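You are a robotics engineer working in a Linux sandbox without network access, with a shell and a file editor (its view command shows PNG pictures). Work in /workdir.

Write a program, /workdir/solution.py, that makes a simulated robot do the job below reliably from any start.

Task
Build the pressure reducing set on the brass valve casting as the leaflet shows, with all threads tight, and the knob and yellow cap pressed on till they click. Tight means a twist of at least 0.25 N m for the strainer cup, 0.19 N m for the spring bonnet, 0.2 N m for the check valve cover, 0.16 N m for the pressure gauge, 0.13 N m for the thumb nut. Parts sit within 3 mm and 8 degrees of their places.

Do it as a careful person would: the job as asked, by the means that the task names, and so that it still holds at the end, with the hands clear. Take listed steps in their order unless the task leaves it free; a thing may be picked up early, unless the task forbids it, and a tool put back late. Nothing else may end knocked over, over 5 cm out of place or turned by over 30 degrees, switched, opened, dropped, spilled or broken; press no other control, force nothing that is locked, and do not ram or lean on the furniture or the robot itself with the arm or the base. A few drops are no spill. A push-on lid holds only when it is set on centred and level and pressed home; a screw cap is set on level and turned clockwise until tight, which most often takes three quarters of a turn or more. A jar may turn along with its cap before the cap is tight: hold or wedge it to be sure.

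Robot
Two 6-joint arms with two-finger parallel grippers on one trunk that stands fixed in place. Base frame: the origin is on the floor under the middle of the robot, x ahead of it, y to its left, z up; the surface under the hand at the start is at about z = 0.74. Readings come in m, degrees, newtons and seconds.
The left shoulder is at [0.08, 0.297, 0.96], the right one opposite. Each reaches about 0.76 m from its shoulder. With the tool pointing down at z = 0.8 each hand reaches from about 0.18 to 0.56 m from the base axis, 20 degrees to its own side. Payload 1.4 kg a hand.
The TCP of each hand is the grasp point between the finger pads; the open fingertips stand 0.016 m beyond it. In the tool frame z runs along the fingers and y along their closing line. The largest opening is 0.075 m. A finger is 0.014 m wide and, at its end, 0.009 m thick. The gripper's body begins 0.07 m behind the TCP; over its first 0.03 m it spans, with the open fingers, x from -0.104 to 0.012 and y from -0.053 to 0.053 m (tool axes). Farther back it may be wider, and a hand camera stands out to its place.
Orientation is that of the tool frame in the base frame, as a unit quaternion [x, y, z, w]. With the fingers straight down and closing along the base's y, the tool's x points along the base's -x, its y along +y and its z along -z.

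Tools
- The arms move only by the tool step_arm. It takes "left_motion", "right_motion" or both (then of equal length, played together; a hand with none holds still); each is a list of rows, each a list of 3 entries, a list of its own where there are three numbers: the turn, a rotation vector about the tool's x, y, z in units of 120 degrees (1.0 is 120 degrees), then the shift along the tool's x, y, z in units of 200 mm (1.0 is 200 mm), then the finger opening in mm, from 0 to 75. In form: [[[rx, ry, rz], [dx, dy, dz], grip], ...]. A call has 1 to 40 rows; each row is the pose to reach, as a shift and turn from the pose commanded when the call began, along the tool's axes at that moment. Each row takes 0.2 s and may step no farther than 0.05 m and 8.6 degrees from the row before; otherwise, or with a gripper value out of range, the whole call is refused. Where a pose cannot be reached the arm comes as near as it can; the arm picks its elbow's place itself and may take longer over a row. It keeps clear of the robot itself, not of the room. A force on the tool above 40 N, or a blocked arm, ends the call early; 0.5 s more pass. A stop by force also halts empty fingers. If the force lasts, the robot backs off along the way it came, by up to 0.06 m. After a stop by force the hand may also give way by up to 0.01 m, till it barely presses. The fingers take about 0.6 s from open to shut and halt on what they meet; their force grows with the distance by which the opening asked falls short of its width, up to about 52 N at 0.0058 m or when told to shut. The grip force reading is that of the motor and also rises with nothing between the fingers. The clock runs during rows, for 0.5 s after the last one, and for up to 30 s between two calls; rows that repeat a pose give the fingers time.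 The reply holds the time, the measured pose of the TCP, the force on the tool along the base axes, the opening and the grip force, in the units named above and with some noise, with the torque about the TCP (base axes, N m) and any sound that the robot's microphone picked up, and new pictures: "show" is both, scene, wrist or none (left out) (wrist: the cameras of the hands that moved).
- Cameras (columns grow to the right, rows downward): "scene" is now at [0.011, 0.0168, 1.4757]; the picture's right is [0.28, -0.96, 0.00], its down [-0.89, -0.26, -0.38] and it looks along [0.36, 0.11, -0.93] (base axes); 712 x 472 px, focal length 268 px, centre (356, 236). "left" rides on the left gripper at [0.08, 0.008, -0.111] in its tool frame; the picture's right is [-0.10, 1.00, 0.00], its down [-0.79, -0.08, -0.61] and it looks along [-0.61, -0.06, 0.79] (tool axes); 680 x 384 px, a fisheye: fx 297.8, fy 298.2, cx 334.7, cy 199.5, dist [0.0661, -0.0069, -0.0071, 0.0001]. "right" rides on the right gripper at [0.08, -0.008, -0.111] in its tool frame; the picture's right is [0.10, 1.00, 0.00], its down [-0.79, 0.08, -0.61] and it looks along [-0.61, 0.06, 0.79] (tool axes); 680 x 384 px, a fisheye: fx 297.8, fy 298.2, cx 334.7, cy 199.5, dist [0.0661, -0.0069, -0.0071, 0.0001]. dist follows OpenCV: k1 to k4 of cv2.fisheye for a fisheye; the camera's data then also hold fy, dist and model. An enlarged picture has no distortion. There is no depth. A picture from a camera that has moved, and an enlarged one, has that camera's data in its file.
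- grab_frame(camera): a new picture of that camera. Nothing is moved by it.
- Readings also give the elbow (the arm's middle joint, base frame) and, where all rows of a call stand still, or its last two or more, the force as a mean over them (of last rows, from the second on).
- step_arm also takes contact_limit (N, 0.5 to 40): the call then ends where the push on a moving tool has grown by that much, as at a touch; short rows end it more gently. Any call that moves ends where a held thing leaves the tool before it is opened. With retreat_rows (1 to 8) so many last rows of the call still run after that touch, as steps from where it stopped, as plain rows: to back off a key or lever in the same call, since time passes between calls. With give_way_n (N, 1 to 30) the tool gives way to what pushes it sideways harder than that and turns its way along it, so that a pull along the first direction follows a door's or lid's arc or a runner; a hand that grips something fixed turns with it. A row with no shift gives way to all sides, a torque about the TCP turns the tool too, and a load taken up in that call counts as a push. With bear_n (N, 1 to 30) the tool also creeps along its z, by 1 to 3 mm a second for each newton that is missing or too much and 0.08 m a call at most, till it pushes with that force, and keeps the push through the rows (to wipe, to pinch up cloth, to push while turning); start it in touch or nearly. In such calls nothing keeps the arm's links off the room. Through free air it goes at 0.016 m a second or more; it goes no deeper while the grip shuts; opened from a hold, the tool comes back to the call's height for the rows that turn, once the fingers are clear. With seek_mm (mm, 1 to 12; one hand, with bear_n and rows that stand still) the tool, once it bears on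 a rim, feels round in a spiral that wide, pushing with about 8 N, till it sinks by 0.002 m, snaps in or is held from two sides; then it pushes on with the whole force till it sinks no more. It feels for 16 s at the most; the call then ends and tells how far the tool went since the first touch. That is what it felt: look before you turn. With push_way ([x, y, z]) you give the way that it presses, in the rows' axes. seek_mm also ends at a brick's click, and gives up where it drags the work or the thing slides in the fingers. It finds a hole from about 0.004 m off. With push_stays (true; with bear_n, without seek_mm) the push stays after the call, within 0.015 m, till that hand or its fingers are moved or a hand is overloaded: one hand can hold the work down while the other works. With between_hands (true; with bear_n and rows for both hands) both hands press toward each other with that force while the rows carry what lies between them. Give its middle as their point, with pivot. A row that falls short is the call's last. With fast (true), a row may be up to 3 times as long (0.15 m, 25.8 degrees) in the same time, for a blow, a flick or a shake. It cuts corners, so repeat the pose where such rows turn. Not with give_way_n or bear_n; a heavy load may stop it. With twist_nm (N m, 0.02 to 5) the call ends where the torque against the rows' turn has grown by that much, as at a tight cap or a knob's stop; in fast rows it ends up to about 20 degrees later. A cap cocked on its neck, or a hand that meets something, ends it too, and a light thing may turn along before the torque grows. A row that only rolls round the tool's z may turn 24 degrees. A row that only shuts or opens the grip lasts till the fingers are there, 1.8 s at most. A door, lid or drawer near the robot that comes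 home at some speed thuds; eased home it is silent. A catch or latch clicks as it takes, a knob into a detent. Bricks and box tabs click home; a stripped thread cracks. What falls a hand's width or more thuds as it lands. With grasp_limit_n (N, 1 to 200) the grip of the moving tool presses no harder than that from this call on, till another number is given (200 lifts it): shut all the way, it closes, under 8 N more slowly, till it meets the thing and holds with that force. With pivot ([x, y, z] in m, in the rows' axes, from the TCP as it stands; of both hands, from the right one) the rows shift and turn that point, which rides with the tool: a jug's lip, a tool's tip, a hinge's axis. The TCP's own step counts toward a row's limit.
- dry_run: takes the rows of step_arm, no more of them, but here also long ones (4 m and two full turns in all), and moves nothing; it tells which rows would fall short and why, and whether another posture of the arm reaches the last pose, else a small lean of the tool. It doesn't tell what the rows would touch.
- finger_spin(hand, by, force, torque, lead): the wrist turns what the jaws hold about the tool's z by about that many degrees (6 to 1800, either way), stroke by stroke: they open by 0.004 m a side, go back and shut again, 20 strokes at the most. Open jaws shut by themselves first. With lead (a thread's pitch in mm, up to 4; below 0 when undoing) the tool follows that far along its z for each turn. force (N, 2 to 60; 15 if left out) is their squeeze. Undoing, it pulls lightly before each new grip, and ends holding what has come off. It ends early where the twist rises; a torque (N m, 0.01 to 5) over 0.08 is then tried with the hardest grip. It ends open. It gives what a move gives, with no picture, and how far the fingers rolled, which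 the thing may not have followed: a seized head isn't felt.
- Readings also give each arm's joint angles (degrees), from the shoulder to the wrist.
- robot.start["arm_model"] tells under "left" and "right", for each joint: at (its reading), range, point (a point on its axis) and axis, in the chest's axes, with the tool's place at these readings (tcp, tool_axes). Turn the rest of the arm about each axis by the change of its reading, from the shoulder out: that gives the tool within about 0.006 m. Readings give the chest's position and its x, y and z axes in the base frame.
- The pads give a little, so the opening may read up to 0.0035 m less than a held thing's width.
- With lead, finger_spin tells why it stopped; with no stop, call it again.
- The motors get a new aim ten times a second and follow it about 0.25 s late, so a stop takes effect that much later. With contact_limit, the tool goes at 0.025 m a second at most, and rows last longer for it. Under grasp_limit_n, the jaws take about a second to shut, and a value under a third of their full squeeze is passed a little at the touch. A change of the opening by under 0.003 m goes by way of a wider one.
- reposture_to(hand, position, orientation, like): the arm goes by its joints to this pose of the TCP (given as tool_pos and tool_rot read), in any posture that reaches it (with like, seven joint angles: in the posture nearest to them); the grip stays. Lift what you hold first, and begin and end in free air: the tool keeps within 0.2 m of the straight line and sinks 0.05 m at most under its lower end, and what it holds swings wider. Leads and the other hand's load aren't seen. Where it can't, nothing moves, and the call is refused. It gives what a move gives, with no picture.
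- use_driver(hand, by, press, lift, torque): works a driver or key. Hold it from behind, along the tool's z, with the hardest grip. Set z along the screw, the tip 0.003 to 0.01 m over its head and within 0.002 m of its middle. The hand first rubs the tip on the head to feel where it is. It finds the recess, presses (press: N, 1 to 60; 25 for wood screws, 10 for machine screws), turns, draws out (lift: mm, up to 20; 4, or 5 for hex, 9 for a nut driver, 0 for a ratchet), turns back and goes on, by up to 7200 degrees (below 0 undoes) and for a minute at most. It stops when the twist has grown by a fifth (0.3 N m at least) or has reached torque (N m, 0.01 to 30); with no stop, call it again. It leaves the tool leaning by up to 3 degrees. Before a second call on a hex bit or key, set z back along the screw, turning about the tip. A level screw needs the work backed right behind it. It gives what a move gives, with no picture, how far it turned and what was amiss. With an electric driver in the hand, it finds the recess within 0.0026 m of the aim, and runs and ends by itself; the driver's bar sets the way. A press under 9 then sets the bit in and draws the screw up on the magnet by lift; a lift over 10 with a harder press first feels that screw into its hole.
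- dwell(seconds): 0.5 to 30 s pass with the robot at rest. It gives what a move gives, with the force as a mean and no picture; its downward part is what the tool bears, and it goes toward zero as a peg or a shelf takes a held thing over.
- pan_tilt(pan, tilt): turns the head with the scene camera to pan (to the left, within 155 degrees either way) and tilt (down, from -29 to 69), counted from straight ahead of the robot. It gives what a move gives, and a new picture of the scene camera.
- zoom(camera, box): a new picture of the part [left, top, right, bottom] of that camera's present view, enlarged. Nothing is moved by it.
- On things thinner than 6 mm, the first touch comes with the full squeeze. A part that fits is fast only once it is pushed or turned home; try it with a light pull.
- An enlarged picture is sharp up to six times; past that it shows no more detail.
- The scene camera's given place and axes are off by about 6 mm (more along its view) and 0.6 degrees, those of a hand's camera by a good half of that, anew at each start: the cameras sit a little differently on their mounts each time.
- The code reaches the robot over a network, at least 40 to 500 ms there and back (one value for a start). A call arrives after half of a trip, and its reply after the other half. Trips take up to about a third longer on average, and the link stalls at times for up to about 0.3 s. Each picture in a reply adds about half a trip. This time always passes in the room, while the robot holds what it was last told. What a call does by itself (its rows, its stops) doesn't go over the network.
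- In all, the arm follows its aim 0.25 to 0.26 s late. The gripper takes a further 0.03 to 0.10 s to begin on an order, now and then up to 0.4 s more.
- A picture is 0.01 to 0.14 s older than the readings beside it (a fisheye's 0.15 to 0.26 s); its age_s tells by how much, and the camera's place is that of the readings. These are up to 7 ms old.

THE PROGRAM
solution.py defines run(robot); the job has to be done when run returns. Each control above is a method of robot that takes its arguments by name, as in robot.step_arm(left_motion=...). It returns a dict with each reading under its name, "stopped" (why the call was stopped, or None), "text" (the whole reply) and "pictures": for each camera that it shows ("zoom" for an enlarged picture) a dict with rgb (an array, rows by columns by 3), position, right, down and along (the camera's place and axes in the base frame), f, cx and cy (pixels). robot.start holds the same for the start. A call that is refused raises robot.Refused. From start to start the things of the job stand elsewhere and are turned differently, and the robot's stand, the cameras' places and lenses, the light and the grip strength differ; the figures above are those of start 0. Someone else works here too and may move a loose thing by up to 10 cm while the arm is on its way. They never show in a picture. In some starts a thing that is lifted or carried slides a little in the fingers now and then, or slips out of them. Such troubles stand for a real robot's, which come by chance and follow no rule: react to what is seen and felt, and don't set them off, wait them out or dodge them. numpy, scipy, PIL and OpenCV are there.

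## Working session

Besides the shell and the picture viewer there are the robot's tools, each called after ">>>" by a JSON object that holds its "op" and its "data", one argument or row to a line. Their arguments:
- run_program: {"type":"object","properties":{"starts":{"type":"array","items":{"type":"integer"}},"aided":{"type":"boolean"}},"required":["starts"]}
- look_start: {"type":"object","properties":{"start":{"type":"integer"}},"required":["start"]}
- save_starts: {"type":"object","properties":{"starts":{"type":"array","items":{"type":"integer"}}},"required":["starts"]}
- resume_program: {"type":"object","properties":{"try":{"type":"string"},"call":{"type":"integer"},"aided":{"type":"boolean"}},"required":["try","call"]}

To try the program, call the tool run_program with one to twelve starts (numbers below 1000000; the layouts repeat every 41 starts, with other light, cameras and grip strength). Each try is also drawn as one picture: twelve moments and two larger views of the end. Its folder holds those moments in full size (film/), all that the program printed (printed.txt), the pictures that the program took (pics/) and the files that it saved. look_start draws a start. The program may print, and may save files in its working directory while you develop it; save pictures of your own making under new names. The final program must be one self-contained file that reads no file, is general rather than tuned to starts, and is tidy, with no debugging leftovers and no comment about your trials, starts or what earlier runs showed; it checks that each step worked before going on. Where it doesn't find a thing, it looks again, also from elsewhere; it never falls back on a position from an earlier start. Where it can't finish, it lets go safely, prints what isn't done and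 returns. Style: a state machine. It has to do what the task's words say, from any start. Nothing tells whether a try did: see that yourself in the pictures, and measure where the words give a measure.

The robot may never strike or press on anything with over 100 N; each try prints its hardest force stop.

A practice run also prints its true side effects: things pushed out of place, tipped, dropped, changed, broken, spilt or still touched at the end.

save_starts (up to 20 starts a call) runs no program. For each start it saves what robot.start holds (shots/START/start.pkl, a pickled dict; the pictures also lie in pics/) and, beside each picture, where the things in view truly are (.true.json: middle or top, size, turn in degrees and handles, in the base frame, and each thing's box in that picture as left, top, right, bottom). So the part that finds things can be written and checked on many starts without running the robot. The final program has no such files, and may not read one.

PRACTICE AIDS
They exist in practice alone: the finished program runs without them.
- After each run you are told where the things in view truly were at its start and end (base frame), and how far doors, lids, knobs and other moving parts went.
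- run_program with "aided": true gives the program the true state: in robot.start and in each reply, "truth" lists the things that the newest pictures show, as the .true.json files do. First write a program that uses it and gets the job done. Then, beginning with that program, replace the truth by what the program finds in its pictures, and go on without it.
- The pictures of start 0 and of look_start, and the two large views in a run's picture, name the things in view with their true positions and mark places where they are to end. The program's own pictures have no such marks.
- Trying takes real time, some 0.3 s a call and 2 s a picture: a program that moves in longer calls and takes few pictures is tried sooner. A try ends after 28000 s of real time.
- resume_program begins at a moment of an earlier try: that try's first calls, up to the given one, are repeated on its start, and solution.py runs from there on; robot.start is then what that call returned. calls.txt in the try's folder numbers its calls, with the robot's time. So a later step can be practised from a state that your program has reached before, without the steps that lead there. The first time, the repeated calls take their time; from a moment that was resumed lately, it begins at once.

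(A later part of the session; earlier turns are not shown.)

```bash
cd /workdir; cat src/k_hands.py
```

```text
# ---------------------------------------------------------------- taking and putting down

class Handling:
    """Carries parts about the bench; the part in a hand is kept in that hand's tool frame."""

    def __init__(self, rig, scene):
        self.rig, self.scene, self.right = rig, scene, rig.arms["right"]
        self.arm = self.kind = self.held = self.taken = None
        self.width, self.quarters, self.spurned = 0.0, 0, []

    # ---- moving

    def carried(self):
        return self.held.carried(*self.arm.pose)

    def holds(self, arm):
        return self.held is not None and arm is self.arm

    def bulk(self, arm):
        cloud = gripper_cloud(0, int(max(arm.width, arm.grip) / 5 + 1) * 5)[::3]
        return np.r_[cloud, self.held.skin(4 * MM)[0]] if self.holds(arm) else cloud

    def travel(self, arm, p, R, grip=None):
        """Rises, crosses above everything in the way, and comes down to a pose."""
        terrain, cloud, (start_p, start_R) = self.scene.terrain(), self.bulk(arm), arm.pose
        level = min(start_p[2], p[2])
        for _ in range(5):
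            first = arm.solve_near(at_height(start_p, max(start_p[2], level)), start_R)
            last = arm.solve_near(at_height(p, max(p[2], level)), R)
            crossing = np.linspace(first, last, int(np.abs(last - first).max() / (6 * DEG)) + 2)
            poses = [arm.model.pose(q, arm.play) for q in crossing]
            need = terrain.overlap(placed(cloud, *map(np.array, zip(*poses))), 16 * MM)
            if need.max() < 0:
                break
            level = max(pose[0][2] + lift for pose, lift in zip(poses, need) if lift >= 0) + 4 * MM
        path = [arm.solve_near(at_height(start_p, z), start_R) for z in np.arange(start_p[2], level, 0.025)[1:]]
        path += [first, last] if level > start_p[2] else [last]
        self.follow(arm, path, fast=True, grip=grip)
        if level > p[2]:
            heights = np.linspace(level, p[2], int((level - p[2]) / 0.03) + 2)[1:]
            self.follow(arm, [arm.solve_near(at_height(p, z), R) for z in heights])

    def follow(self, arm, path, **options):
        """Follows a path through free air."""
        reply = arm.play_path(path, **options)
        if "left the tool" in (reply["stopped"] or ""):
            arm.rest()
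            self.check_hold(arm)
            reply = arm.play_path(path[np.argmin(norm(np.array(path) - arm.q)):], **options)
        self.check_hold(arm)
        if reply["stopped"]:
            raise Trouble(f"the {arm.hand} arm was stopped: {reply['stopped']}")
        if np.abs(arm.q - path[-1]).max() > 9 * DEG:
            raise Trouble(f"the {arm.hand} arm fell short")

    def lost(self):
        return self.held is not None and self.arm.width < 4

    def check_hold(self, arm):
        if arm is self.arm and self.lost():
            self.held = None
            raise Trouble(f"the {self.kind.name} slipped out of the fingers")

    def shift(self, arm, p, R, step=0.02):
        self.follow(arm, arm.line(p, R, step))

    def rise(self, arm, by, **options):
        p, R = arm.pose
        self.follow(arm, [arm.solve_near(p + UP * z, R) for z in np.linspace(0, by, int(by / 0.012) + 3)[1:]], **options)

    def retire(self, hand):
        arm = self.rig.arms[hand]
        if norm(arm.pose[0] - HOME[hand]) > 0.03:
            self.travel(arm, HOME[hand], tool_turn(0))

    def make_way(self, hand, point):
        """Sends the other arm home if it is near where this hand is going."""
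        other = "left" if hand == "right" else "right"
        there = self.rig.arms[other].pose[0]
        if norm((there - point)[:2]) < 0.36 or there[1] * SIDE[other] < 0.15:
            self.retire(other)

    def reachable(self, stances):
        """Those of the stances that the arm reaches, clear of the robot's own body, and that have not failed."""
        refused = list(self.spurned)
        for stance in stances:
            arm, p, R = stance.arm, stance.p, stance.R
            if any(other.arm is arm and norm(p - other.p) < 0.03 and norm(rotvec(R @ other.R.T)) < 14 * DEG
                   for other in refused):
                continue
            try:
                postures = [arm.solve_near(p + UP * 0.07, R), arm.solve(p + UP * 0.01, R), arm.solve(p, R)]
            except Trouble:
                continue
            if p[0] < NEAR_BODY:
                self.make_way(arm.hand, p)
            if p[0] < NEAR_BODY and arm.blocked(postures).any():
                refused.append(stance)
            else:
                yield stance

    # ---- looking

    def survey(self):
        """Looks over the bench with the head, and with the hands for any part that the head does not see."""
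        for hand in SIDE:
            self.retire(hand)
        self.scene.survey(*self.rig.head_views())

    def search(self):
        """Looks for the missing parts with the hands' cameras, first where the robot hides the bench."""
        board = self.scene.board
        for x, y in itertools.product(np.arange(-0.15, 0.31, 0.15), np.arange(0.25, -0.6, -0.16)):
            if not self.scene.missing():
                break
            self.scene.ruled_out.clear()
            point = at_height(board.to_world([x, y, 0]), BOARD_Z)
            hand = "left" if point[1] > 0 else "right"
            arm, R = self.rig.arms[hand], tool_turn(90 * DEG * SIDE[hand] * np.sign(abs(point[1]) - 0.3))
            self.make_way(hand, point)
            self.travel(arm, np.array([np.clip(point[0], 0.3, 0.45), point[1], 0.93]), R, grip=OPEN)
            self.scene.look_round(arm, point)

    def look_from_aside(self, arm, kind):
        """Looks for a part from higher up, with nothing in the line of sight."""
        target, terrain = self.scene.loose[kind.name].middle + UP * 5 * MM, self.scene.terrain(kind.name)
        p, turns = np.array([max(target[0], 0.27), target[1], 0.9]), [tool_turn(yaw * DEG) for yaw in range(0, 360, 15)]
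        options = [(strain(arm, p, R) + 9 * blocked_view(terrain, arm, p, R, target)
                    + terrain.crowding(placed(gripper_cloud(0, 75), p, R))
                    + abs(arm.camera.posed(p + R @ arm.mount_p, R @ arm.mount_R).project(target)[1] - 120) / 40,
                    Stance(arm, p, R, 0, OPEN)) for R in turns]
        stance = next(self.reachable(best_first(options)), None)
        if stance:
            self.travel(arm, stance.p, stance.R, grip=stance.opening)
        found = stance and self.scene.look_at(arm, kind)
        if not found:
            self.scene.ruled_out.append(self.scene.loose.pop(kind.name))
            raise Trouble(f"the {kind.name} is not where it was seen")
        return found

    def look_at_held(self):
        """Finds how the part lies in the fingers; tells how well the picture bears that out."""
        arm, (p, R) = self.arm, self.arm.pose
        taken, fingers, fits = self.taken.carried(p, R), fingers_at(p, R, arm.width), []
        view = self.rig.hand_zoom(arm.hand, taken.middle, taken.size + 10 * MM)
        for slide, tilt in ((0, 0), (3, 0), (0, 8), (0, -8), (6, 0), (3, 16), (3, -16), (10, 0)):
            guess = self.taken.carried(p + R[:, 2] * slide * MM, R @ rot([0, tilt * DEG, 0]))
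            fits.append(refine(guess, [view], np.array([2, 0.3, 1.5]) * MM, [0.01, 0.06, 0.01],
                               (3, 2, 1, 0.6, 0.4), fingers, R))
            if fits[-1][1] > 0.45:
                break
        part, share = max(fits, key=lambda fit: fit[1] + 0.05 * (fit is fits[0]))
        sight, sunk = part.middle - view.p, (part.middle - taken.middle) @ R[:, 2]
        drift = sight / (sight @ R[:, 2]) * np.clip(sunk, -2 * MM, 1.5 * MM)
        self.held = Solid(part.shape, part.p - drift, part.R).relative(p, R)
        return share

    # ---- planning

    def final_grasp(self, kind):
        """A grasp by which the right hand can fit the part, if there is one as it stands."""
        part = self.scene.loose[kind.name]
        if part.axis[2] < np.cos(6 * DEG):
            return None
        grasps = best_first(GraspSearch(kind, part, self.scene.terrain(kind.name)).at_lean([self.right], 0.0), 7)
        if not kind.round:
            hold = Site(self.scene, kind).best_hold()
            grasps = (grasp for grasp in grasps if (grasp.R @ hold.R)[:, 0] @ part.R[:, 0] > 0)
        return next(self.reachable(grasps), None)

    def plan_transfer(self, kind, terrain):
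        """A grasp that leaves the part better to take: more upright, freer or nearer.

        Gives the grasp and how many quarter turns from upright the part is then to rest, or None.
        """
        part = self.scene.loose[kind.name]
        search, spots = GraspSearch(kind, part, terrain), self.scene.free_spots(terrain)
        for quarters in range(round(angle_between(part.axis, UP) / (np.pi / 2)) + 1):
            grasps, hopeless = search.for_turning(self.rig.arms.values(), quarters), set()
            for grasp in self.reachable(g for g in grasps if (g.arm, g.lean) not in hopeless):
                held = part.relative(grasp.p, grasp.R)
                if next(best_first(places(kind, grasp.arm, held, grasp.width, quarters, terrain, spots)), None):
                    return grasp, quarters
                hopeless.add((grasp.arm, grasp.lean))
        return None

    def best_place(self):
        """Where to put down the part in the hand, so that it is good to take from there."""
        kind, terrain = self.kind, self.scene.terrain()
        hold = None if kind.round else Site(self.scene, kind).best_hold()

        def afterwards(p, R):
            return np.minimum(strain(self.right, p - R @ hold.R.T @ hold.p, R @ hold.R.T), 10) if hold else 0

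        options = self.reachable(best_first(places(kind, self.arm, self.held, self.width, self.quarters, terrain,
                                                   self.scene.free_spots(terrain), afterwards)))
        if not self.quarters:
            return next(options, None)
        best, least = None, np.inf
        for place in itertools.islice(itertools.takewhile(lambda place: place.cost + 8 < least, options), 40):
            part = self.scene.settled(kind, self.held.carried(place.p, place.R), self.quarters)
            grasp = next(GraspSearch(kind, part, terrain).for_turning(self.rig.arms.values(), self.quarters - 1), None)
            cost = place.cost + (grasp.cost if grasp else 40)
            if cost < least:
                best, least = place, cost
        return best

    # ---- doing

    def pick(self, kind, grasp):
        """Takes a part; gives False where it lies so otherwise than thought that a new plan is needed."""
        arm, part = grasp.arm, self.scene.loose[kind.name]
        hover = grasp.p + UP * (self.clearance(part, grasp.p) + 22 * MM), grasp.R
        self.make_way(arm.hand, grasp.p)
        self.spurned.append(grasp)
        self.travel(arm, *hover, grip=grasp.opening)
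        self.spurned.pop()
        found = self.scene.look_at(arm, kind)
        if not found:
            found = self.look_from_aside(arm, kind)
            self.travel(arm, *hover, grip=grasp.opening)
            self.rig.hand_view(arm.hand)
        if kind.round:
            found = Solid(found.shape, found.p, rot_between(part.axis, found.axis) @ part.R)
        if norm(found.middle - part.middle) > 7 * MM or norm(rotvec(found.R @ part.R.T)) > 12 * DEG:
            return False
        p, R = found.at(part.local(grasp.p)), found.R @ part.R.T @ grasp.R
        self.spurned.append(grasp)
        self.close_on(kind, found, Stance(arm, p, R, grasp.width, grasp.opening))
        self.spurned.pop()
        del self.scene.loose[kind.name]
        self.follow(arm, [arm.solve_near(p + UP * z, R) for z in (0.008, 0.018, 0.03)])
        return True

    @staticmethod
    def clearance(part, p):
        """How far the hand must rise from a point for its fingertips to clear a part."""
        return max(part.skin(3 * MM)[0][:, 2].max() + FINGERTIP - p[2], 0)

    def close_on(self, kind, part, grasp):
        """Comes down from just above a part and grips it."""
        arm, p, R, above = grasp.arm, grasp.p, grasp.R, self.clearance(part, grasp.p)
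        arm.creep(arm.solve_near(p + UP * (above + 6 * MM), R))
        if above > 8 * MM:
            self.shift(arm, p + UP * 6 * MM, R, 0.012)
        arm.approach(p + UP * 2.5 * MM, R, (1, 1, 2.5))
        arm.approach(p, R, (2, 2, 1.5))
        if norm(arm.pose[0] - p) > 5 * MM:
            raise Trouble(f"the fingers did not get down to the {kind.name}")
        arm.relax()
        arm.stay(grip=0)
        if not -4.5 < arm.width - grasp.width < 3:
            arm.stay(grip=max(grasp.opening, arm.width + 6))
            raise Trouble(f"the fingers did not close on the {kind.name} as they should")
        self.arm, self.kind, self.width, self.quarters = arm, kind, grasp.width, 0
        self.held = self.taken = part.relative(*arm.pose)
        self.held.p[1] -= self.held.at(part.local(p))[1]

    def pivoted(self):
        """Whether a part held aslant is seen to have turned in the fingers."""
        was = self.held
        if abs(was.axis[0]) > 0.17 and self.look_at_held() > 0.4 and angle_between(was.axis, self.held.axis) > 6 * DEG:
            return True
        self.held = was
        return False

    def put_down(self):
        arm, kind = self.arm, self.kind
        for again in (False, True):
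            place = self.best_place()
            if not place:
                raise Trouble(f"no place was found for the {kind.name}")
            self.make_way(arm.hand, place.p)
            self.spurned.append(place)
            self.travel(arm, place.p + UP * 0.025, place.R)
            self.spurned.pop()
            self.rig.hand_view(arm.hand)
            if again or not self.pivoted():
                break
        self.shift(arm, place.p + UP * 5 * MM, place.R)
        arm.move(place.p - UP * 5 * MM, place.R, step=0.004, contact_limit=5)
        self.check_hold(arm)
        part = self.carried()
        self.scene.loose[kind.name] = self.scene.settled(kind, part, self.quarters)
        self.release(place.opening, part.skin(3 * MM)[0][:, 2].max())

    def release(self, opening, top):
        """Opens the fingers and lifts them clear of a height."""
        self.arm.stay(2, grip=opening)
        self.held = None
        self.rise(self.arm, max(top + FINGERTIP - self.arm.pose[0][2], 0) + 0.02)

    def hemming(self, kind):
        """The loose parts that stand where the gripper would take this one if it lay alone."""
        scene = self.scene
        others = {name: part for name, part in scene.loose.items() if name != kind.name}
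        plan = self.plan_transfer(kind, Terrain(scene.floor, [scene.casting, *scene.built()]))
        if plan:
            cloud = placed(gripper_cloud(plan[0].width, plan[0].opening), plan[0].p, plan[0].R)
            for name in sorted(others, key=lambda name: others[name].distance(cloud).min()):
                if Terrain(np.float32(0), [others[name]]).overlap(cloud, 6 * MM) > 0:
                    yield KINDS[name]

    def transfer(self, kind):
        """Moves a part to a better place; where others hem it in, moves one of them instead."""
        for moved in itertools.chain([kind], self.hemming(kind)):
            plan = self.plan_transfer(moved, self.scene.terrain(moved.name))
            if plan:
                if self.pick(moved, plan[0]):
                    self.quarters = plan[1]
                    self.put_down()
                return
        self.spurned.clear()
        raise Trouble(f"no way was found to take the {kind.name}")

    def slide_casting(self, shift):
        """Takes the bare casting by its middle boss and slides it over the mat."""
        arm, scene, terrain = self.right, self.scene, self.scene.terrain()
        boss = np.array([PORTS["reducer"] * MM, 0, 38 * MM + FINGERTIP])
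        p, R = scene.casting.at(boss), scene.casting.R @ np.array([tool_turn(yaw * DEG) for yaw in range(0, 360, 10)])
        costs = strain(arm, p, R) + strain(arm, p + shift, R) + 12 * np.abs(R[:, :, 1] @ scene.casting.R[:, 0])
        costs += [terrain.crowding(placed(gripper_cloud(62, 62), p, turn)) for turn in R]
        grasp = next(self.reachable(best_first((cost, Stance(arm, p, turn, 48, 62)) for cost, turn in zip(costs, R))), None)
        if not grasp:
            raise Trouble("no way was found to take the casting")
        self.make_way("right", p)
        self.travel(arm, p + UP * 0.055, grasp.R, grip=grasp.opening)
        scene.look_at_casting(arm, self.rig.hand_view("right")[0], p, [])
        start, pull = scene.casting.at(boss), np.zeros(3)
        self.shift(arm, start, grasp.R, 0.012)
        arm.stay(grip=0)
        for _ in range(14):
            gap = (start + shift - arm.pose[0]) * [1, 1, 0]
            if gap @ unit(shift) < 3 * MM or norm(pull) > norm(shift) + 0.05:
                break
            pull += unit(gap) * min(0.7 * norm(gap), 0.012)
            if arm.play_path([arm.solve_near(start + pull, grasp.R)])["stopped"]:
                break
        arm.relax()
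        arm.stay(2, grip=grasp.opening + 6)
        scene.casting = Solid(CASTING, scene.casting.p + (arm.pose[0] - start) * [1, 1, 0], scene.casting.R)
        self.rise(arm, 0.06)
```

```bash
cd /workdir; cat src/l_fit.py src/m_job.py
```

```text
# ---------------------------------------------------------------- fitting parts to the casting

class Fitting:
    """Sets a part in its place with the right hand, and makes it fast."""

    def __init__(self, hands, kind):
        self.hands, self.rig, self.scene, self.arm, self.kind = hands, hands.rig, hands.scene, hands.right, kind
        self.site = self.R = self.offset = self.yaw = self.on = self.back = None
        self.arrived = self.engaged = self.fast = False
        self.screwed = 0.0

    def plan(self, held, width):
        self.site = Site(self.scene, self.kind)
        self.hands.make_way("right", self.site.at(0))
        cost, self.yaw, self.on, self.back = self.site.plan(held, width)
        if not np.isfinite(cost):
            raise Trouble(f"there is no room to fit the {self.kind.name}")
        self.R, self.offset = self.site.turn_for(held, self.yaw), held.p

    def within_reach(self):
        """Cuts the tool's turns down to what the arm reaches; tells whether enough is left."""
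        def reaches(turn):
            return all(self.arm.reaches(*self.pose(z, turn), 0.5 * DEG) for z in (self.kind.seat, self.kind.start))

        self.on, self.back = ([0.0, *itertools.takewhile(reaches, np.linspace(0, end, int(abs(end) / 0.04) + 1))][-1]
                              for end in (self.on, self.back))
        return self.back - self.on > 24 * DEG if self.kind.fix == "screw" else self.arm.reaches(
            *self.pose(self.kind.start), 0.3 * DEG)

    def pose(self, z, turn=0.0):
        """The tool's pose with the part's foot at this height."""
        R = rot_z(turn) @ self.R
        return self.site.at(z) - R @ self.offset, R

    def foot(self):
        p, R = self.arm.pose
        return (p + R @ self.offset)[2] - TABLE_Z

    def look(self):
        """Finds the hand, the part in it and the port anew."""
        hands = self.hands
        wide = self.rig.hand_view("right")[0]
        if hands.look_at_held() < 0.15:
            raise Trouble(f"the {self.kind.name} does not lie right in the fingers")
        self.scene.look_at_casting(self.arm, wide, self.site.at(self.kind.mouth), [hands.carried()])
        self.R, self.offset = self.site.turn_for(hands.held, self.yaw), hands.held.p

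    def run(self):
        """Fits the part that is in the hand."""
        self.plan(self.hands.held, self.hands.width)
        for _ in range(5):
            self.hands.travel(self.arm, *self.pose(self.site.top + 16 * MM))
            self.arrived, aimed = True, self.pose(0)[0]
            self.look()
            if norm(self.pose(0)[0] - aimed) > 10 * MM or not self.within_reach():
                self.plan(self.hands.held, self.hands.width)
            elif self.enter() and self.fasten():
                return self.let_go()
            else:
                self.withdraw()
        raise Trouble(f"the {self.kind.name} did not go in")

    def withdraw(self):
        self.screwed, self.engaged, self.fast = 0.0, False, False
        self.arm.relax()
        self.hands.rise(self.arm, max(self.site.top + 16 * MM - self.foot(), 0))

    def retake(self, part):
        """Takes hold of a part that sits unfinished at its port, and fits it."""
        hands, kind, width = self.hands, self.kind, fitting_holds(self.kind)[1]
        p, R = self.pose(part.p[2] - TABLE_Z)
        hands.travel(self.arm, p + UP * (hands.clearance(part, p) + 15 * MM), R, grip=width + 10)
        self.rig.hand_view("right")
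        hands.close_on(kind, part, Stance(self.arm, p, R, width, width + 10))
        self.scene.fitted.remove(kind.name)
        if kind.fix and (self.engaged or self.entered()) and self.fasten():
            return self.let_go()
        self.withdraw()
        return self.run()

    # ---- setting in

    def line_up(self, z, lead):
        """Comes down to just above a height, with the part over the port's middle."""
        for _ in range(3):
            for above in np.arange(lead, 1.9 * MM, -2.5 * MM):
                self.arm.creep(self.arm.solve_near(*self.pose(z + above)))
            if norm((self.arm.pose[0] - self.pose(z)[0])[:2]) < 1.1 * MM:
                break

    def sink(self, z):
        """Lowers the part in stages too short to press hard; tells whether it got there."""
        while self.foot() > z + 2 * MM:
            was = self.foot()
            goal = max(z - 1 * MM, was - 9 * MM)
            self.arm.move(*self.pose(goal), step=0.003)
            if was - self.foot() < 0.45 * (was - goal):
                return False
        return True

    def entered(self):
        self.hands.check_hold(self.arm)
        return self.foot() < self.kind.start + min(0.4 * (self.kind.mouth - self.kind.start), 3 * MM)

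    def enter(self):
        kind, top = self.kind, self.site.top
        self.arm.clicked = False
        self.line_up(top, 9.5 * MM)
        if top > kind.mouth + 10 * MM and self.sink(kind.mouth + 10 * MM):
            self.line_up(kind.mouth, 7 * MM)
        self.sink(kind.start)
        if not self.entered():
            self.arm.stay(3, bear_n=8, seek_mm=8)
        return self.entered() or self.arm.clicked or (kind.fix == "screw" and self.foot() < kind.mouth - 2.5 * MM)

    def let_go(self):
        kind, arm = self.kind, self.arm
        arm.relax()
        if not kind.fix and self.foot() < kind.start - 2 * MM:
            p, R = arm.pose
            arm.creep(arm.solve_near(p + UP * (kind.start - self.foot()), R))
        self.scene.fitted.append(kind.name)
        self.hands.release(self.hands.width + 7, TABLE_Z + max(kind.start + kind.height, self.site.top))

    # ---- making fast

    def fasten(self):
        self.engaged = True
        self.fast = {"screw": self.screw, "click": self.press, None: lambda: True}[self.kind.fix]()
        return self.fast

    def press(self):
        for force in (9, 15, 22, 28):
            if not self.arm.clicked:
                self.arm.stay(6, bear_n=force)
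        return self.arm.clicked

    def turned(self):
        turn = azimuth((self.arm.pose[1] @ self.R.T)[:, 0])
        middle = (self.on + self.back) / 2
        return middle + wrap(turn - middle)

    def stroke(self, last, z, step, **options):
        """Turns the tool about the port; gives the clockwise turn made and whether it was stopped."""
        first = self.turned()
        turns = np.linspace(first, last, int(abs(last - first) / step) + 2)[1:]
        reply = self.arm.play_path([self.arm.solve(*self.pose(z, turn)) for turn in turns], **options)
        return first - self.turned(), bool(reply["stopped"])

    def regrip(self, turn, z):
        self.arm.stay(grip=self.hands.width + 8)
        self.stroke(turn, z, 16 * DEG, fast=True)
        self.arm.approach(*self.pose(z, turn), (1, 1, 2.5))
        self.arm.stay(grip=0)
        self.hands.check_hold(self.arm)

    def screw(self):
        """Turns the part down its thread and tightens it; undoes it again where it jams early."""
        kind, jams = self.kind, 0
        full = (kind.start - kind.seat) / kind.pitch * 2 * np.pi
        while self.screwed < full + 600 * DEG:
            z = max(kind.start - kind.pitch * self.screwed / (2 * np.pi), kind.seat)
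            if self.turned() - self.on < 22 * DEG:
                self.regrip(self.back, z)
            left = full - 50 * DEG - self.screwed
            end = self.on if left < 15 * DEG else max(self.on, self.turned() - left)
            pace = dict(step=7.5 * DEG, twist_nm=0.24)
            if self.screwed < 90 * DEG:
                pace.update(bear_n=4)
            elif -150 * DEG < left < 15 * DEG:
                pace.update(step=2 * DEG, twist_nm=0.17, bear_n=60 * kind.torque)
            made, stopped = self.stroke(end, z, **pace)
            self.screwed += made
            if stopped and left - made < 200 * DEG and self.tighten(z):
                return True
            jams = jams + 1 if made < 10 * DEG else 0
            if jams > 2:
                self.unscrew(self.screwed + 180 * DEG, z)
                return False
        raise Trouble(f"the {kind.name} turns without getting tight")

    def unscrew(self, angle, z):
        while angle > 0:
            if self.back - self.turned() < 22 * DEG:
                self.regrip(self.on, z)
            made = -self.stroke(self.back, z, 7.5 * DEG)[0]
            if made < 5 * DEG:
                raise Trouble(f"the {self.kind.name} is jammed")
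            angle, z = angle - made, min(z + self.kind.pitch * made / (2 * np.pi), self.kind.start)

    def tighten(self, z):
        """Twists by small steps, bearing down so that the casting stays put, till the torque is there."""
        arm, torque, readings = self.arm, self.kind.torque, []
        if self.turned() - self.on < 25 * DEG:
            self.regrip(self.back, z)
        arm.stay(6, bear_n=90 * torque)
        while len(readings) < 22 and (len(readings) < 3 or np.mean(readings[-2:]) < torque + 0.25):
            arm.twist(1.5 * DEG, bear_n=90 * torque)
            readings.append(arm.torque[2])
        arm.relax()
        return np.mean(readings[-3:]) > torque + 0.12

    # ---- checking

    def inspect(self, leeway=0.0):
        """With the empty hand above the port: the part as it is seen to sit there, or None."""
        arm, kind, site, scene = self.arm, self.kind, self.site, self.scene
        arm.stay(grip=OPEN)
        scene.look_at_casting(arm, self.rig.hand_view("right")[0], site.at(kind.mouth), [])
        view = self.rig.hand_zoom("right", site.part(kind.seat).middle, site.part(0).size + 15 * MM)
        others = [scene.casting, *scene.built(set(KINDS) - {kind.name}), *fingers_at(*arm.pose, arm.width)]
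        fits = [refine(site.part(z), [view], np.array([0.4, 0.4, 2]) * MM, [0.03, 0.03, 0.05], (1.5, 1, 0.6), others)
                for z in np.arange(kind.seat, kind.mouth + 2 * MM, 3 * MM)]
        part, share = max(fits, key=lambda fit: fit[1] + 0.03 * (fit is fits[0]))
        return part if share > kind.plain - self.fast * (0.25 if kind.fix else leeway) else None

    def inspect_again(self):
        """Comes back to the port, and looks from another side."""
        self.plan(Site(self.scene, self.kind).best_hold(), fitting_holds(self.kind)[1])
        self.within_reach()
        turn = np.clip(max(self.on, self.back, key=abs), -35 * DEG, 35 * DEG)
        above = self.hands.clearance(self.site.part(self.kind.mouth), self.pose(0)[0])
        self.hands.travel(self.arm, *self.pose(above + 15 * MM, turn), grip=OPEN)
        return self.inspect(0.1)

    def is_done(self, part):
        return (part is not None and (self.fast or not self.kind.fix)
                and part.p[2] - TABLE_Z < self.kind.seat + 4 * MM and angle_between(part.axis, UP) < 6 * DEG)


# ---------------------------------------------------------------- the job

class Job:
    """The state machine: each state does one step and gives the state that follows."""

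    SETBACKS, HANDLINGS = 7, 14

    def __init__(self, robot):
        self.robot, self.rig = robot, Rig(robot)
        self.scene = self.hands = self.fitting = None
        self.todo, self.uncalibrated = list(KINDS.values()), list(SIDE)
        self.setbacks, self.handlings, self.slid = 0, 0, False

    def run(self):
        state = self.set_up
        while state:
            try:
                state = state()
            except (Trouble, self.robot.Refused) as trouble:
                state = self.after(state, trouble)
        print("Not done: " + ", ".join(kind.name for kind in self.todo) if self.todo else "The set is built.")

    def after(self, state, trouble):
        print(f"Setback in {state.__name__}: {trouble}")
        self.setbacks += 1
        if state == self.finish or self.setbacks > self.SETBACKS + 2:
            return None
        return self.finish if self.setbacks > self.SETBACKS else self.set_up if state == self.set_up else self.recover

    def set_up(self):
        views = self.rig.head_views()
        self.scene = Scene(self.rig)
        self.hands = Handling(self.rig, self.scene)
        self.scene.survey(*views)
        while self.uncalibrated:
            self.rig.calibrate(self.uncalibrated[0])
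            del self.uncalibrated[0]
        self.hands.search()
        return self.choose

    def choose(self):
        if not self.todo:
            return self.finish
        if not self.scene.fitted and not self.slid and self.scene.casting_shift() is not None:
            return self.place_casting
        if self.todo[0].name in self.scene.fitted:
            return self.revisit
        return self.fetch if self.todo[0].name in self.scene.loose else self.find

    def place_casting(self):
        scene, shift = self.scene, self.scene.casting_shift()
        scene.reserved = [Solid(CASTING, scene.casting.p + shift, scene.casting.R)]
        for name in scene.in_the_way(shift)[:1]:
            self.count_handling()
            self.hands.transfer(KINDS[name])
            return self.choose
        scene.reserved, self.slid = [], True
        self.hands.slide_casting(shift)
        self.hands.survey()
        return self.choose

    def find(self):
        self.hands.survey()
        self.hands.search()
        if self.todo[0] in self.scene.missing():
            raise Trouble(f"the {self.todo[0].name} was not found")
        return self.choose

    def count_handling(self):
        self.handlings += 1
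        if self.handlings > self.HANDLINGS:
            raise Trouble(f"the {self.todo[0].name} was handled often, to no avail")

    def fetch(self):
        kind = self.todo[0]
        self.count_handling()
        grasp = self.hands.final_grasp(kind)
        if grasp:
            return self.fit if self.hands.pick(kind, grasp) else self.choose
        self.hands.transfer(kind)
        return self.choose

    def fit(self):
        self.fitting = Fitting(self.hands, self.todo[0])
        self.fitting.run()
        return self.check

    def check(self):
        if not self.fitting.is_done(self.fitting.inspect()):
            raise Trouble(f"the {self.todo[0].name} is not seen to be in its place")
        return self.advance

    def revisit(self):
        """Looks at a part that may have been left at its port, and deals with what is found."""
        self.count_handling()
        part = self.fitting.inspect_again()
        if self.fitting.is_done(part):
            return self.advance
        if part:
            self.fitting.retake(part)
            return self.check
        self.scene.fitted.remove(self.todo[0].name)
        self.fitting = None
        return self.find

    def advance(self):
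        del self.todo[0]
        self.hands.spurned.clear()
        self.scene.ruled_out.clear()
        self.fitting, self.setbacks, self.handlings = None, 0, 0
        return self.choose

    def make_safe(self):
        """Leaves both hands empty and raised."""
        hands, fitting = self.hands, self.fitting
        if hands.lost():
            hands.held = None
        if hands.held and fitting and fitting.engaged:
            fitting.let_go()
        for arm in self.rig.arms.values():
            if arm.pose[0][2] < 0.92:
                arm.relax()
                if not hands.holds(arm) and arm.grip < arm.width:
                    arm.stay(grip=arm.width + 8)
                hands.rise(arm, 0.93 - arm.pose[0][2])
        if hands.held:
            self.fitting = None
            hands.put_down()

    def recover(self):
        """Gets clear; a part that left the fingers over its port is looked for there first."""
        self.make_safe()
        if self.fitting and self.fitting.arrived and self.fitting.kind in self.scene.missing():
            self.scene.fitted.append(self.fitting.kind.name)
        return self.find

    def finish(self):
        if self.hands and self.scene.casting:
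            self.make_safe()
            for hand in SIDE:
                self.hands.retire(hand)


def run(robot):
    Job(robot).run()
```

```bash
cd /workdir; cat src/j_scene.py; cat dev/rp.py dev/show.py dev/h.py
```

```text
# ---------------------------------------------------------------- where things are

PLAN_STEP = 0.7 * MM
NEAR_BODY = 0.33
YAW_STEP = 5 * DEG


class Scene:
    """What is known of the things on the bench."""

    def __init__(self, rig):
        self.rig, self.board, grid = rig, rig.board, rig.mat.grid
        frame = self.board.centre, rot_z(self.board.yaw)
        self.loose = {name: part.carried(*frame) for name, part in SOCKETS.items()}
        self.pegs = [peg.carried(*frame) for peg in PEGS]
        self.fitted, self.reserved, self.ruled_out = [], [], []
        self.casting = self.leaflet = None
        sideways = in_strips(self.board.to_local, grid)[..., 1]
        outside = in_strips(self.board.outside, grid)
        self.floor = np.where((sideways < WORK_AREA[1]) | (sideways > WORK_AREA[2]), TABLE_Z + 0.09,
                              np.where(outside < 0, BOARD_Z, TABLE_Z)).astype(np.float32)
        self.floor[in_strips(BODY.distance, grid) < 0] = BODY.shape.corners[:, 2].max()
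        on_mat = cv2.morphologyEx((rig.mat.weight > 0).astype(np.uint8), cv2.MORPH_CLOSE, np.ones((9, 9))) > 0
        self.flat = (outside < -3 * MM) | ((outside > 3 * MM) & on_mat & (in_strips(self.board.in_work_area, grid) > 0))

    def built(self, names=None):
        """The fitted parts, or those named, in their places on the casting."""
        return [KINDS[name].seated.carried(self.casting.p, self.casting.R) for name in self.fitted
                if names is None or name in names]

    def assembled(self):
        return Solid(assembly(*self.fitted), self.casting.p, self.casting.R)

    def solids(self, without=None):
        pegs = self.pegs
        if without in self.loose and KINDS[without].round:
            pegs = [peg for peg in pegs if norm((peg.middle - self.loose[without].p)[:2]) > 4 * MM]
        return [self.casting, *self.built(), *pegs, *[p for name, p in self.loose.items() if name != without]]

    def terrain(self, without=None):
        return Terrain(self.floor, self.solids(without) + self.reserved)

    def missing(self):
        return [kind for name, kind in KINDS.items() if name not in self.loose and name not in self.fitted]

    # ---- looking with the head

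    def survey(self, wide, tiles):
        """Finds everything anew; a part that is still where it was is taken first."""
        middle = self.board.centre[1]
        evidence = Evidence(plan_view(wide, tiles, np.array([0.19, middle - 0.65, 0]),
                                      np.array([0.80, middle + 0.34, 0]), TABLE_Z, PLAN_STEP), self.board)
        if not self.leaflet:
            self.add_leaflet(evidence.find_leaflet())
        if self.leaflet:
            evidence.claim(self.leaflet)
        evidence.blank(in_strips(self.board.to_local, evidence.ground)[..., 0] > 0.33)
        fits = [evidence.follow(self.assembled(), 24)] if self.casting else []
        if not fits or fits[0].quality < 0.3:
            fits.append(evidence.find_casting(assembly(*self.fitted)))
        seen = max(fits, key=lambda seen: seen.score)
        if seen.quality < 0.15:
            raise Trouble("the casting was not found")
        near = [tile for tile in tiles if tile.shows(tile.project(seen.solid.skin(6 * MM)[0])).any()]
        found = refine(seen.solid, near, [0.003, 0.003, 0], [0, 0, 0.02], (3, 2, 1, 0.6))[0]
        self.casting = Solid(CASTING, found.p, found.R)
        evidence.claim(found)
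        for name, part in list(self.loose.items()):
            seen = evidence.confirm(part)
            if seen.quality > 0.25 or seen.shown < 0.4:
                evidence.claim(part)
            else:
                del self.loose[name]
        for solid in self.pegs + self.ruled_out:
            evidence.claim(solid)
        self.loose.update({name: seen.solid for name, seen in evidence.find(self.missing()).items()})

    def add_leaflet(self, leaflet):
        if leaflet:
            self.leaflet, local = leaflet, in_strips(leaflet.local, self.rig.mat.grid)
            under = (local[..., 0] > -4 * MM) & (np.abs(local[..., 1]) < 0.218)
            self.floor[under] = TABLE_Z + np.clip(2.2 * local[under, 0] + 0.015, 0, 0.275)

    # ---- looking with a hand

    def evidence(self, arm, wide, view, point, span, known):
        """What a hand's pictures show round a point, less the robot and the known things."""
        evidence = Evidence(plan_view(wide, [view], point - span, point + span, point[2], PLAN_STEP), self.board)
        robot = [*fingers_at(*arm.pose, arm.width), Solid(PALM, *arm.pose), BODY]
        for solid in robot + [solid for solid in known if solid and norm(solid.middle - point) < solid.size + 2 * span]:
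            evidence.claim(solid)
        return evidence

    def look_at(self, arm, kind):
        """Finds a loose part exactly, with the hand above where it is thought to be; None if it is not seen."""
        part, known = self.loose[kind.name], self.solids(kind.name)
        wide = self.rig.hand_view(arm.hand)[0]
        view = self.rig.hand_zoom(arm.hand, part.middle, part.size + 12 * MM)
        edges = part.edges(view.p, 2 * MM)[0]
        before = [solid for solid in known if solid.hides(edges, view.p).mean() > 0.06]
        evidence = self.evidence(arm, wide, view, part.middle, 0.14, [self.leaflet, *before])
        seen = evidence.confirm(part, 6)
        on_peg = kind.name in SOCKETS and part.axis[2] > 0.99 and part.p[2] > BOARD_Z + 4 * MM
        if seen.quality < 0.25 or not on_peg:
            other = evidence.search(kind, evidence.view.project(seen.solid.middle), 8)
            seen = other if other.score > seen.score + 0.1 * abs(seen.score) else seen
        if seen.quality < 0.2 and seen.outline < 0.35:
            for solid in known:
                evidence.claim(solid)
            seen = evidence.find([kind], 0.35).get(kind.name)
        if not seen or seen.shown < 0.35:
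            return None
        level = kind.round and abs(seen.solid.axis[2]) > 0.999
        self.loose[kind.name] = refine(seen.solid, [view], [0.003, 0.003, 0.0002], 0 if level else [0.02, 0.02, 0.05],
                                       (2, 1.5, 1, 0.6), fingers_at(*arm.pose, arm.width) + before)[0]
        return self.loose[kind.name]

    def look_round(self, arm, point):
        """Looks for the missing parts near a point."""
        wide = self.rig.hand_view(arm.hand)[0]
        view = self.rig.hand_zoom(arm.hand, point, 0.1)
        evidence = self.evidence(arm, wide, view, point, 0.13, [self.leaflet, *self.solids()])
        self.loose.update({name: seen.solid for name, seen in evidence.find(self.missing(), 0.4).items()})

    def look_at_casting(self, arm, wide, point, others):
        """Finds the casting exactly, with the hand above a point of it; gives the picture."""
        view = self.rig.hand_zoom(arm.hand, point, 0.07)
        others = others + fingers_at(*arm.pose, arm.width)

        def fit(casting):
            built = [KINDS[name].seated.carried(casting.p, casting.R) for name in self.fitted]
            return refine(casting, [view], [0.003, 0.003, 0.0002], [0, 0, 0.02], (3, 2, 1, 0.6, 0.4), others + built)

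        casting, share = fit(self.casting)
        if share < 0.45:
            found = self.evidence(arm, wide, view, point, 0.2, others).follow(self.assembled(), 18).solid
            casting, share, was = *max(fit(Solid(CASTING, found.p, found.R)), (casting, share), key=lambda pair: pair[1]), 0
            while was + 0.03 < share < 0.55:
                starts = [casting.turned(point + casting.R[:, 0] * along, rot_z(turn * DEG))
                          for along in (-0.06, 0.06) for turn in (-2.5, 2.5)]
                casting, share, was = *max(*map(fit, starts), (casting, share), key=lambda pair: pair[1]), share
        if share < 0.22:
            raise Trouble("the casting is not where it was seen")
        self.casting = casting
        return view

    # ---- room on the bench

    def free_spots(self, terrain):
        """For each hand, the best places to put a part down: (cost, point)."""
        level, free = (cv2.distanceTransform(mask.astype(np.uint8), cv2.DIST_L2, 3)[::8, ::8].ravel() * MM
                       for mask in (self.flat, ~grow(terrain.things > 0, 3) & (self.floor < BOARD_Z + MM)))
        points = np.c_[self.rig.mat.grid[::8, ::8, :2].reshape(-1, 2), self.floor[::8, ::8].ravel()]
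        cost = (np.interp(level, [0.012, 0.025, 0.04], [30, 3, 0]) + np.interp(free, [0.025, 0.045, 0.08], [30, 3, 0])
                + np.interp(points[:, 0], [0.2, 0.3, 0.4], [6, 2, 0]))
        reach = {hand: norm((points - base_of(hand))[:, :2]) for hand in SIDE}
        cost += np.interp(reach["right"], [0.44, 0.48, 0.52], [0, 2, 12])
        spots = {}
        for hand in SIDE:
            total = cost + np.interp(reach[hand], [0.2, 0.26, 0.43, 0.48, 0.53], [30, 0, 0, 2, 30])
            spots[hand] = []
            while len(spots[hand]) < 8 and total.min() < 25:
                best = points[total.argmin()]
                spots[hand].append((total.min(), best))
                total = np.where(norm(points - best) < 0.035, np.inf, total)
        return spots

    def settled(self, kind, part, quarters):
        """Where a part that was let go will come to rest."""
        axis = (UP, unit(part.axis * [1, 1, 0]), -UP)[quarters]
        R = rot_between(part.axis, axis) @ part.R
        rested = Solid(kind.shape, part.middle - R @ part.local(part.middle), R)
        rested.p[2] += self.floor[cells_of(rested.middle)] - rested.skin(1.5 * MM)[0][:, 2].min()
        return rested

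    def in_the_way(self, shift):
        """The loose parts that the casting would meet if it slid this far."""
        return [name for name, part in self.loose.items() if norm(part.middle - self.casting.middle) < 0.3 and
                self.casting.distance(part.skin(4 * MM)[0] - np.outer([0.5, 1.1], shift)[:, None]).min() < 0.012]

    def casting_shift(self):
        """How the casting is to slide so that the right hand works well at all its ports; None if it need not."""
        ports = self.casting.at(np.outer(list(PORTS.values()), [MM, 0, 0]))
        skin, bench = self.casting.skin(6 * MM)[0] + UP * MM, Terrain(self.floor, [])
        feet, lever = skin[skin[:, 2] < TABLE_Z + 2 * MM], KINDS["stop lever"]
        turns = [(self.casting.R @ rot_z(np.pi) @ hold.R.T, hold.p) for hold in fitting_holds(lever)[0]]

        def awkward(shift):
            reach = norm((ports + shift - base_of("right"))[:, :2])
            stem = self.casting.at([lever.port, 0, lever.mouth]) + shift
            return (np.max(np.interp(reach, [0.2, 0.25, 0.46, 0.49, 0.6], [6, 0, 0, 2, 35])
                           + np.interp((ports + shift)[:, 0], [0.22, 0.31], [7, 0]))
                    + min(20, *[strain(self.rig.arms["right"], stem - R @ p, R) for R, p in turns]))

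        best, least = None, awkward(np.zeros(3)) - 2
        for way, length in itertools.product(range(0, 360, 15), np.arange(0.025, 0.1, 0.01)):
            shift = heading(way * DEG) * length
            cost = awkward(shift) + length / 0.04
            if cost < least and bench.overlap(skin + shift, 6 * MM) < 0 and self.board.in_work_area(feet + shift).all():
                cost += 1.5 * len(self.in_the_way(shift))
                best, least = (shift, cost) if cost < least else (best, least)
        return best


class Site:
    """A part's place on the casting, and the room that the right hand has there."""

    def __init__(self, scene, kind):
        self.scene, self.kind, self.arm = scene, kind, scene.rig.arms["right"]
        stack = [name for name in scene.fitted if KINDS[name].port == kind.port and name != kind.name]
        self.top = max([kind.mouth] + [KINDS[name].seat + KINDS[name].height for name in stack])
        pieces = [piece for piece, local in zip(scene.casting.pieces(), CASTING.pieces)
                  if abs(local.middle[0] - kind.port) > 4 * MM or local.size > 0.1]
        self.around = Terrain(scene.floor, [*pieces, *scene.built([name for name in KINDS if KINDS[name].port != kind.port]),
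                                            *[part for name, part in scene.loose.items() if name != kind.name]])

    def at(self, z):
        return self.scene.casting.at([self.kind.port, 0, z])

    def part(self, z):
        """The part in its place with its foot at this height; a lever points away from the other ports."""
        return Solid(self.kind.shape, self.at(z), self.scene.casting.R @ rot_z(np.pi))

    def turn_for(self, held, yaw):
        """The tool's turn that stands the held part upright, and a lever along the casting."""
        R = tool_turn(yaw)
        R = rot_between(R @ held.axis, UP) @ R
        if self.kind.round:
            return R
        return rot_z(azimuth(self.part(0).R[:, 0]) - azimuth(R @ held.R[:, 0])) @ R

    def best_hold(self):
        holds, width = fitting_holds(self.kind)
        return holds[np.argmin([self.plan(hold, width)[0] + cost for hold, cost in zip(holds, (0, 3))])]

    def room(self, p, R, width):
        """The cost of the tool's poses, for want of reach or room."""
        room, cloud = strain(self.arm, p, R), gripper_cloud(round(width), round(width) + 8)
        for k in np.flatnonzero(np.isfinite(room)):
            reached = room[k] < 1 or self.arm.reaches(p[k], R[k], DEG)
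            room[k] += self.around.crowding(placed(cloud, p[k], R[k])) if reached else np.inf
        if self.at(0)[0] < NEAR_BODY + 0.03 and np.isfinite(room).any():
            q = inverse("right", p, R) - self.arm.model.x[:6]
            order = np.flatnonzero(np.isfinite(room))
            order = order[np.argsort(q[order, 5])]
            room[order[np.repeat(grow(self.arm.blocked(q[order[::2]])[None], 3)[0], 2)[:len(order)]]] = np.inf
        return room

    def plan(self, held, width):
        """Gives the cost and yaw of the best stance, and how far the tool can turn from there, on and back."""
        kind, arm = self.kind, self.arm
        yaws = np.arange(-np.pi, np.pi, YAW_STEP) if kind.round else np.zeros(1)
        R = np.array([self.turn_for(held, yaw) for yaw in yaws])
        p = self.at(kind.seat if kind.fix else kind.start) - R @ held.p
        room = self.room(p, R, width)
        cost = room + np.minimum(strain(arm, p + UP * (self.top - kind.start + 0.01), R), 8)
        cost += 3 * blocked_view(self.around, arm, p + UP * 0.03, R, self.at(kind.mouth + 4 * MM))
        free = room < max(4.5, room.min() + 2)
        back, on = (np.array([np.argmin(np.r_[free[(k + way * np.arange(1, 46)) % len(yaws)], False])
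                              for k in range(len(yaws))]) for way in (1, -1))
        if kind.fix == "screw":
            cost += np.where(back + on < 5, np.inf, 40 / (back + on + 1) + 3 * np.exp(-on / 12))
        best = cost.argmin()
        return cost[best], yaws[best], -on[best] * YAW_STEP, back[best] * YAW_STEP
"""replay helpers"""
exec(open('/workdir/dev/calls.py').read())
@lru_cache(maxsize=None)
def picmap(folder):
    ns=[n for n,k,*_ in calls(folder) if k in('grab_frame','zoom','pan_tilt')]
    fs=sorted((f for f in glob.glob(f'/workdir/runs/{folder}/pics/*.png') if not os.path.basename(f).startswith('000')),key=lambda f:int(os.path.basename(f).split('_')[0]))
    assert abs(len(ns)-len(fs))<2,(len(ns),len(fs)); return dict(zip(ns,fs))
def recs(folder): return pickle.load(open(f'/workdir/runs/{folder}/REC.pkl','rb'))
def view_of(folder,r,key):
    n,p,R=r['views'][key]; return load(picmap(folder)[n]).posed(p,R)
def fitted_of(r):
    c=Solid(CASTING,*r['casting']); return c,{n:Solid(SHAPES[n],[KINDS[n].port,0,KINDS[n].seat],rot_z(np.pi)).carried(c.p,c.R) for n in r['fitted']}
def draw(v,*solids,others=(),colours=((255,0,255),(255,255,0),(0,255,255),(255,80,0)),sp=2*MM):
    im=v.rgb.copy()
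    for s,c in zip(solids,itertools.cycle(colours)):
        for u in np.clip(v.project(s.edges(v.p,sp,others)[0]),-99,9999): cv2.circle(im,(int(u[0]*16),int(u[1]*16)),14,c,-1,cv2.LINE_AA,4)
    return im
def label(im,t): cv2.putText(im,t,(3,16),0,0.55,(255,255,0),2); return im
def fit(im,w=450,h=254): return cv2.resize(im,(w,h),interpolation=cv2.INTER_AREA)
class FakeArm:
    def __init__(s,hand,p,R,w): s.hand,s.pose,s.width=hand,(p,R),w
class FakeRig:
    def __init__(s,f,r): s.f,s.r=f,r
    def hand_view(s,*a): return view_of(s.f,s.r,'wide'),True
    def hand_zoom(s,*a): return view_of(s.f,s.r,'zoom')
def scene_of(f,r):
    S=object.__new__(Scene); S.rig=FakeRig(f,r); S.board=Board(*r['board']); S.casting=Solid(CASTING,*r['casting']); S.leaflet=r['leaflet'] and Solid(LEAFLET,*r['leaflet'])
    S.fitted=list(r['fitted']); S.loose={n:Solid(SHAPES[n],*v) for n,v in r['loose'].items()}
    S.pegs=[p.carried(S.board.centre,rot_z(S.board.yaw)) for p in PEGS]; S.reserved=[]; S.ruled_out=[]; return S
def head_sets(folder):
    """[(n, wide, tiles)] for each head survey of a run, with the corrected head pose"""
    pm=picmap(folder); ns=sorted(pm); out=[]; corr=None
    for i,n in enumerate(ns):
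        if pm[n].endswith('scene.png') and i+12<len(ns):
            V=[load(pm[m]) for m in ns[i:i+13]]
            if corr is None: corr=fit_board(V[1:])
            V=[v.posed(v.p+UP*corr[1],corr[2]@v.R) for v in V]; yield ns[i+12],V[0],V[1:]
exec(open('/workdir/dev/calls.py').read())
f,a,b=sys.argv[1],int(sys.argv[2]),int(sys.argv[3]); h=sys.argv[4] if len(sys.argv)>4 else 'right'
for n,k,kw,r,aims in calls(f):
    if a<=n<=b and h+'_tool_pos' in r:
        rows=kw.get(h+'_motion'); o={x:y for x,y in kw.items() if x not in ('left_motion','right_motion','position','orientation','like','hand')}
        print(n,k[:4],len(rows) if rows else '',round(rows[-1][2]) if rows else '',o or '',f"t {r['t']:.1f}",(np.array(r[h+'_tool_pos'])*1000).round(1),'F',r[h+'_contact_force'],'T',r[h+'_torque'][2],'w',round(r[h+'_grip_width']*1000,1),r[h+'_grasp_force'],'roll',r[h+'_joint angles'][6],(r['stopped'] or '')[:200],r.get('heard',''))


# ---- dev harness
import pickle, time, sys, io, os, json, traceback
np.set_printoptions(precision=2,suppress=True,linewidth=220)
class Counted:
    def __init__(self,robot,n=0): self.__dict__.update(r=robot,n=n,start=robot.start,Refused=robot.Refused,last=robot.start,t=robot.start.get('t',0),truth={},f=open('CALLS.pkl','wb'),rig=None,npic=0)
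    def __getattr__(self,k):
        f=getattr(self.r,k)
        def g(**kw):
            rep=f(**kw); self.n+=1; self.last=rep; self.t=rep.get('t',self.t)
            if rep.get('pictures'): self.npic=self.n
            for o in rep.get('truth') or []: self.truth[o['name']]=o
            pickle.dump((self.n,k,kw,{a:b for a,b in rep.items() if a!='pictures'},{h:a.aim for h,a in self.rig.arms.items()} if self.rig else None),self.f); self.f.flush()
            return rep
        return g
class _P(pickle.Pickler):
    def persistent_id(self,o):
        if isinstance(o,(int,float,str,tuple,list,dict,np.ndarray)): return None
        if isinstance(o,Counted): return 'robot'
        if isinstance(o,type) and globals().get(o.__name__) is o: return 'class:'+o.__name__
        if 'KINDS' in globals():
            for k,v in KINDS.items():
                if o is v: return 'kind:'+k
                if o is v.shape: return 'shape:'+k
            if o is CASTING: return 'class:CASTING'
class _U(pickle.Unpickler):
    def persistent_load(self,k): return self.robot if k=='robot' else (KINDS[k[5:]] if k.startswith('kind:') else SHAPES[k[6:]] if k.startswith('shape:') else globals()[k[6:]])
    def find_class(self,m,n):
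        return globals()[n] if n in globals() and isinstance(globals()[n],type) else super().find_class(m,n)
def stash(robot,obj,tag=''):
    with open(f'st_{robot.n}.pkl','wb') as f: _P(f).dump(obj)
    print(f'[stash {robot.n} t={robot.t:.0f} {tag}]')
def unstash(robot,folder,n):
    with open(f'/workdir/runs/{folder}/st_{n}.pkl','rb') as f:
        u=_U(f); u.robot=robot; robot.n=n; return u.load()
def keep(name,v):
    cv2.imwrite(name+'.png',v.rgb[:,:,::-1])
    json.dump(dict(position=v.p.tolist(),right=v.R[:,0].tolist(),down=v.R[:,1].tolist(),along=v.R[:,2].tolist(),f=v.f[0],fy=v.f[1],cx=v.centre[0],cy=v.centre[1],**({} if v.dist is None else dict(dist=v.dist.tolist(),model='fisheye'))),open(name+'.json','w'))
START=int(os.getcwd().split('start')[-1]) if 'start' in os.getcwd() else int(os.environ.get('START',1))
_out=open('OUT.txt','w',buffering=1); _print=print
def print(*a): _print(*a,file=_out)
```

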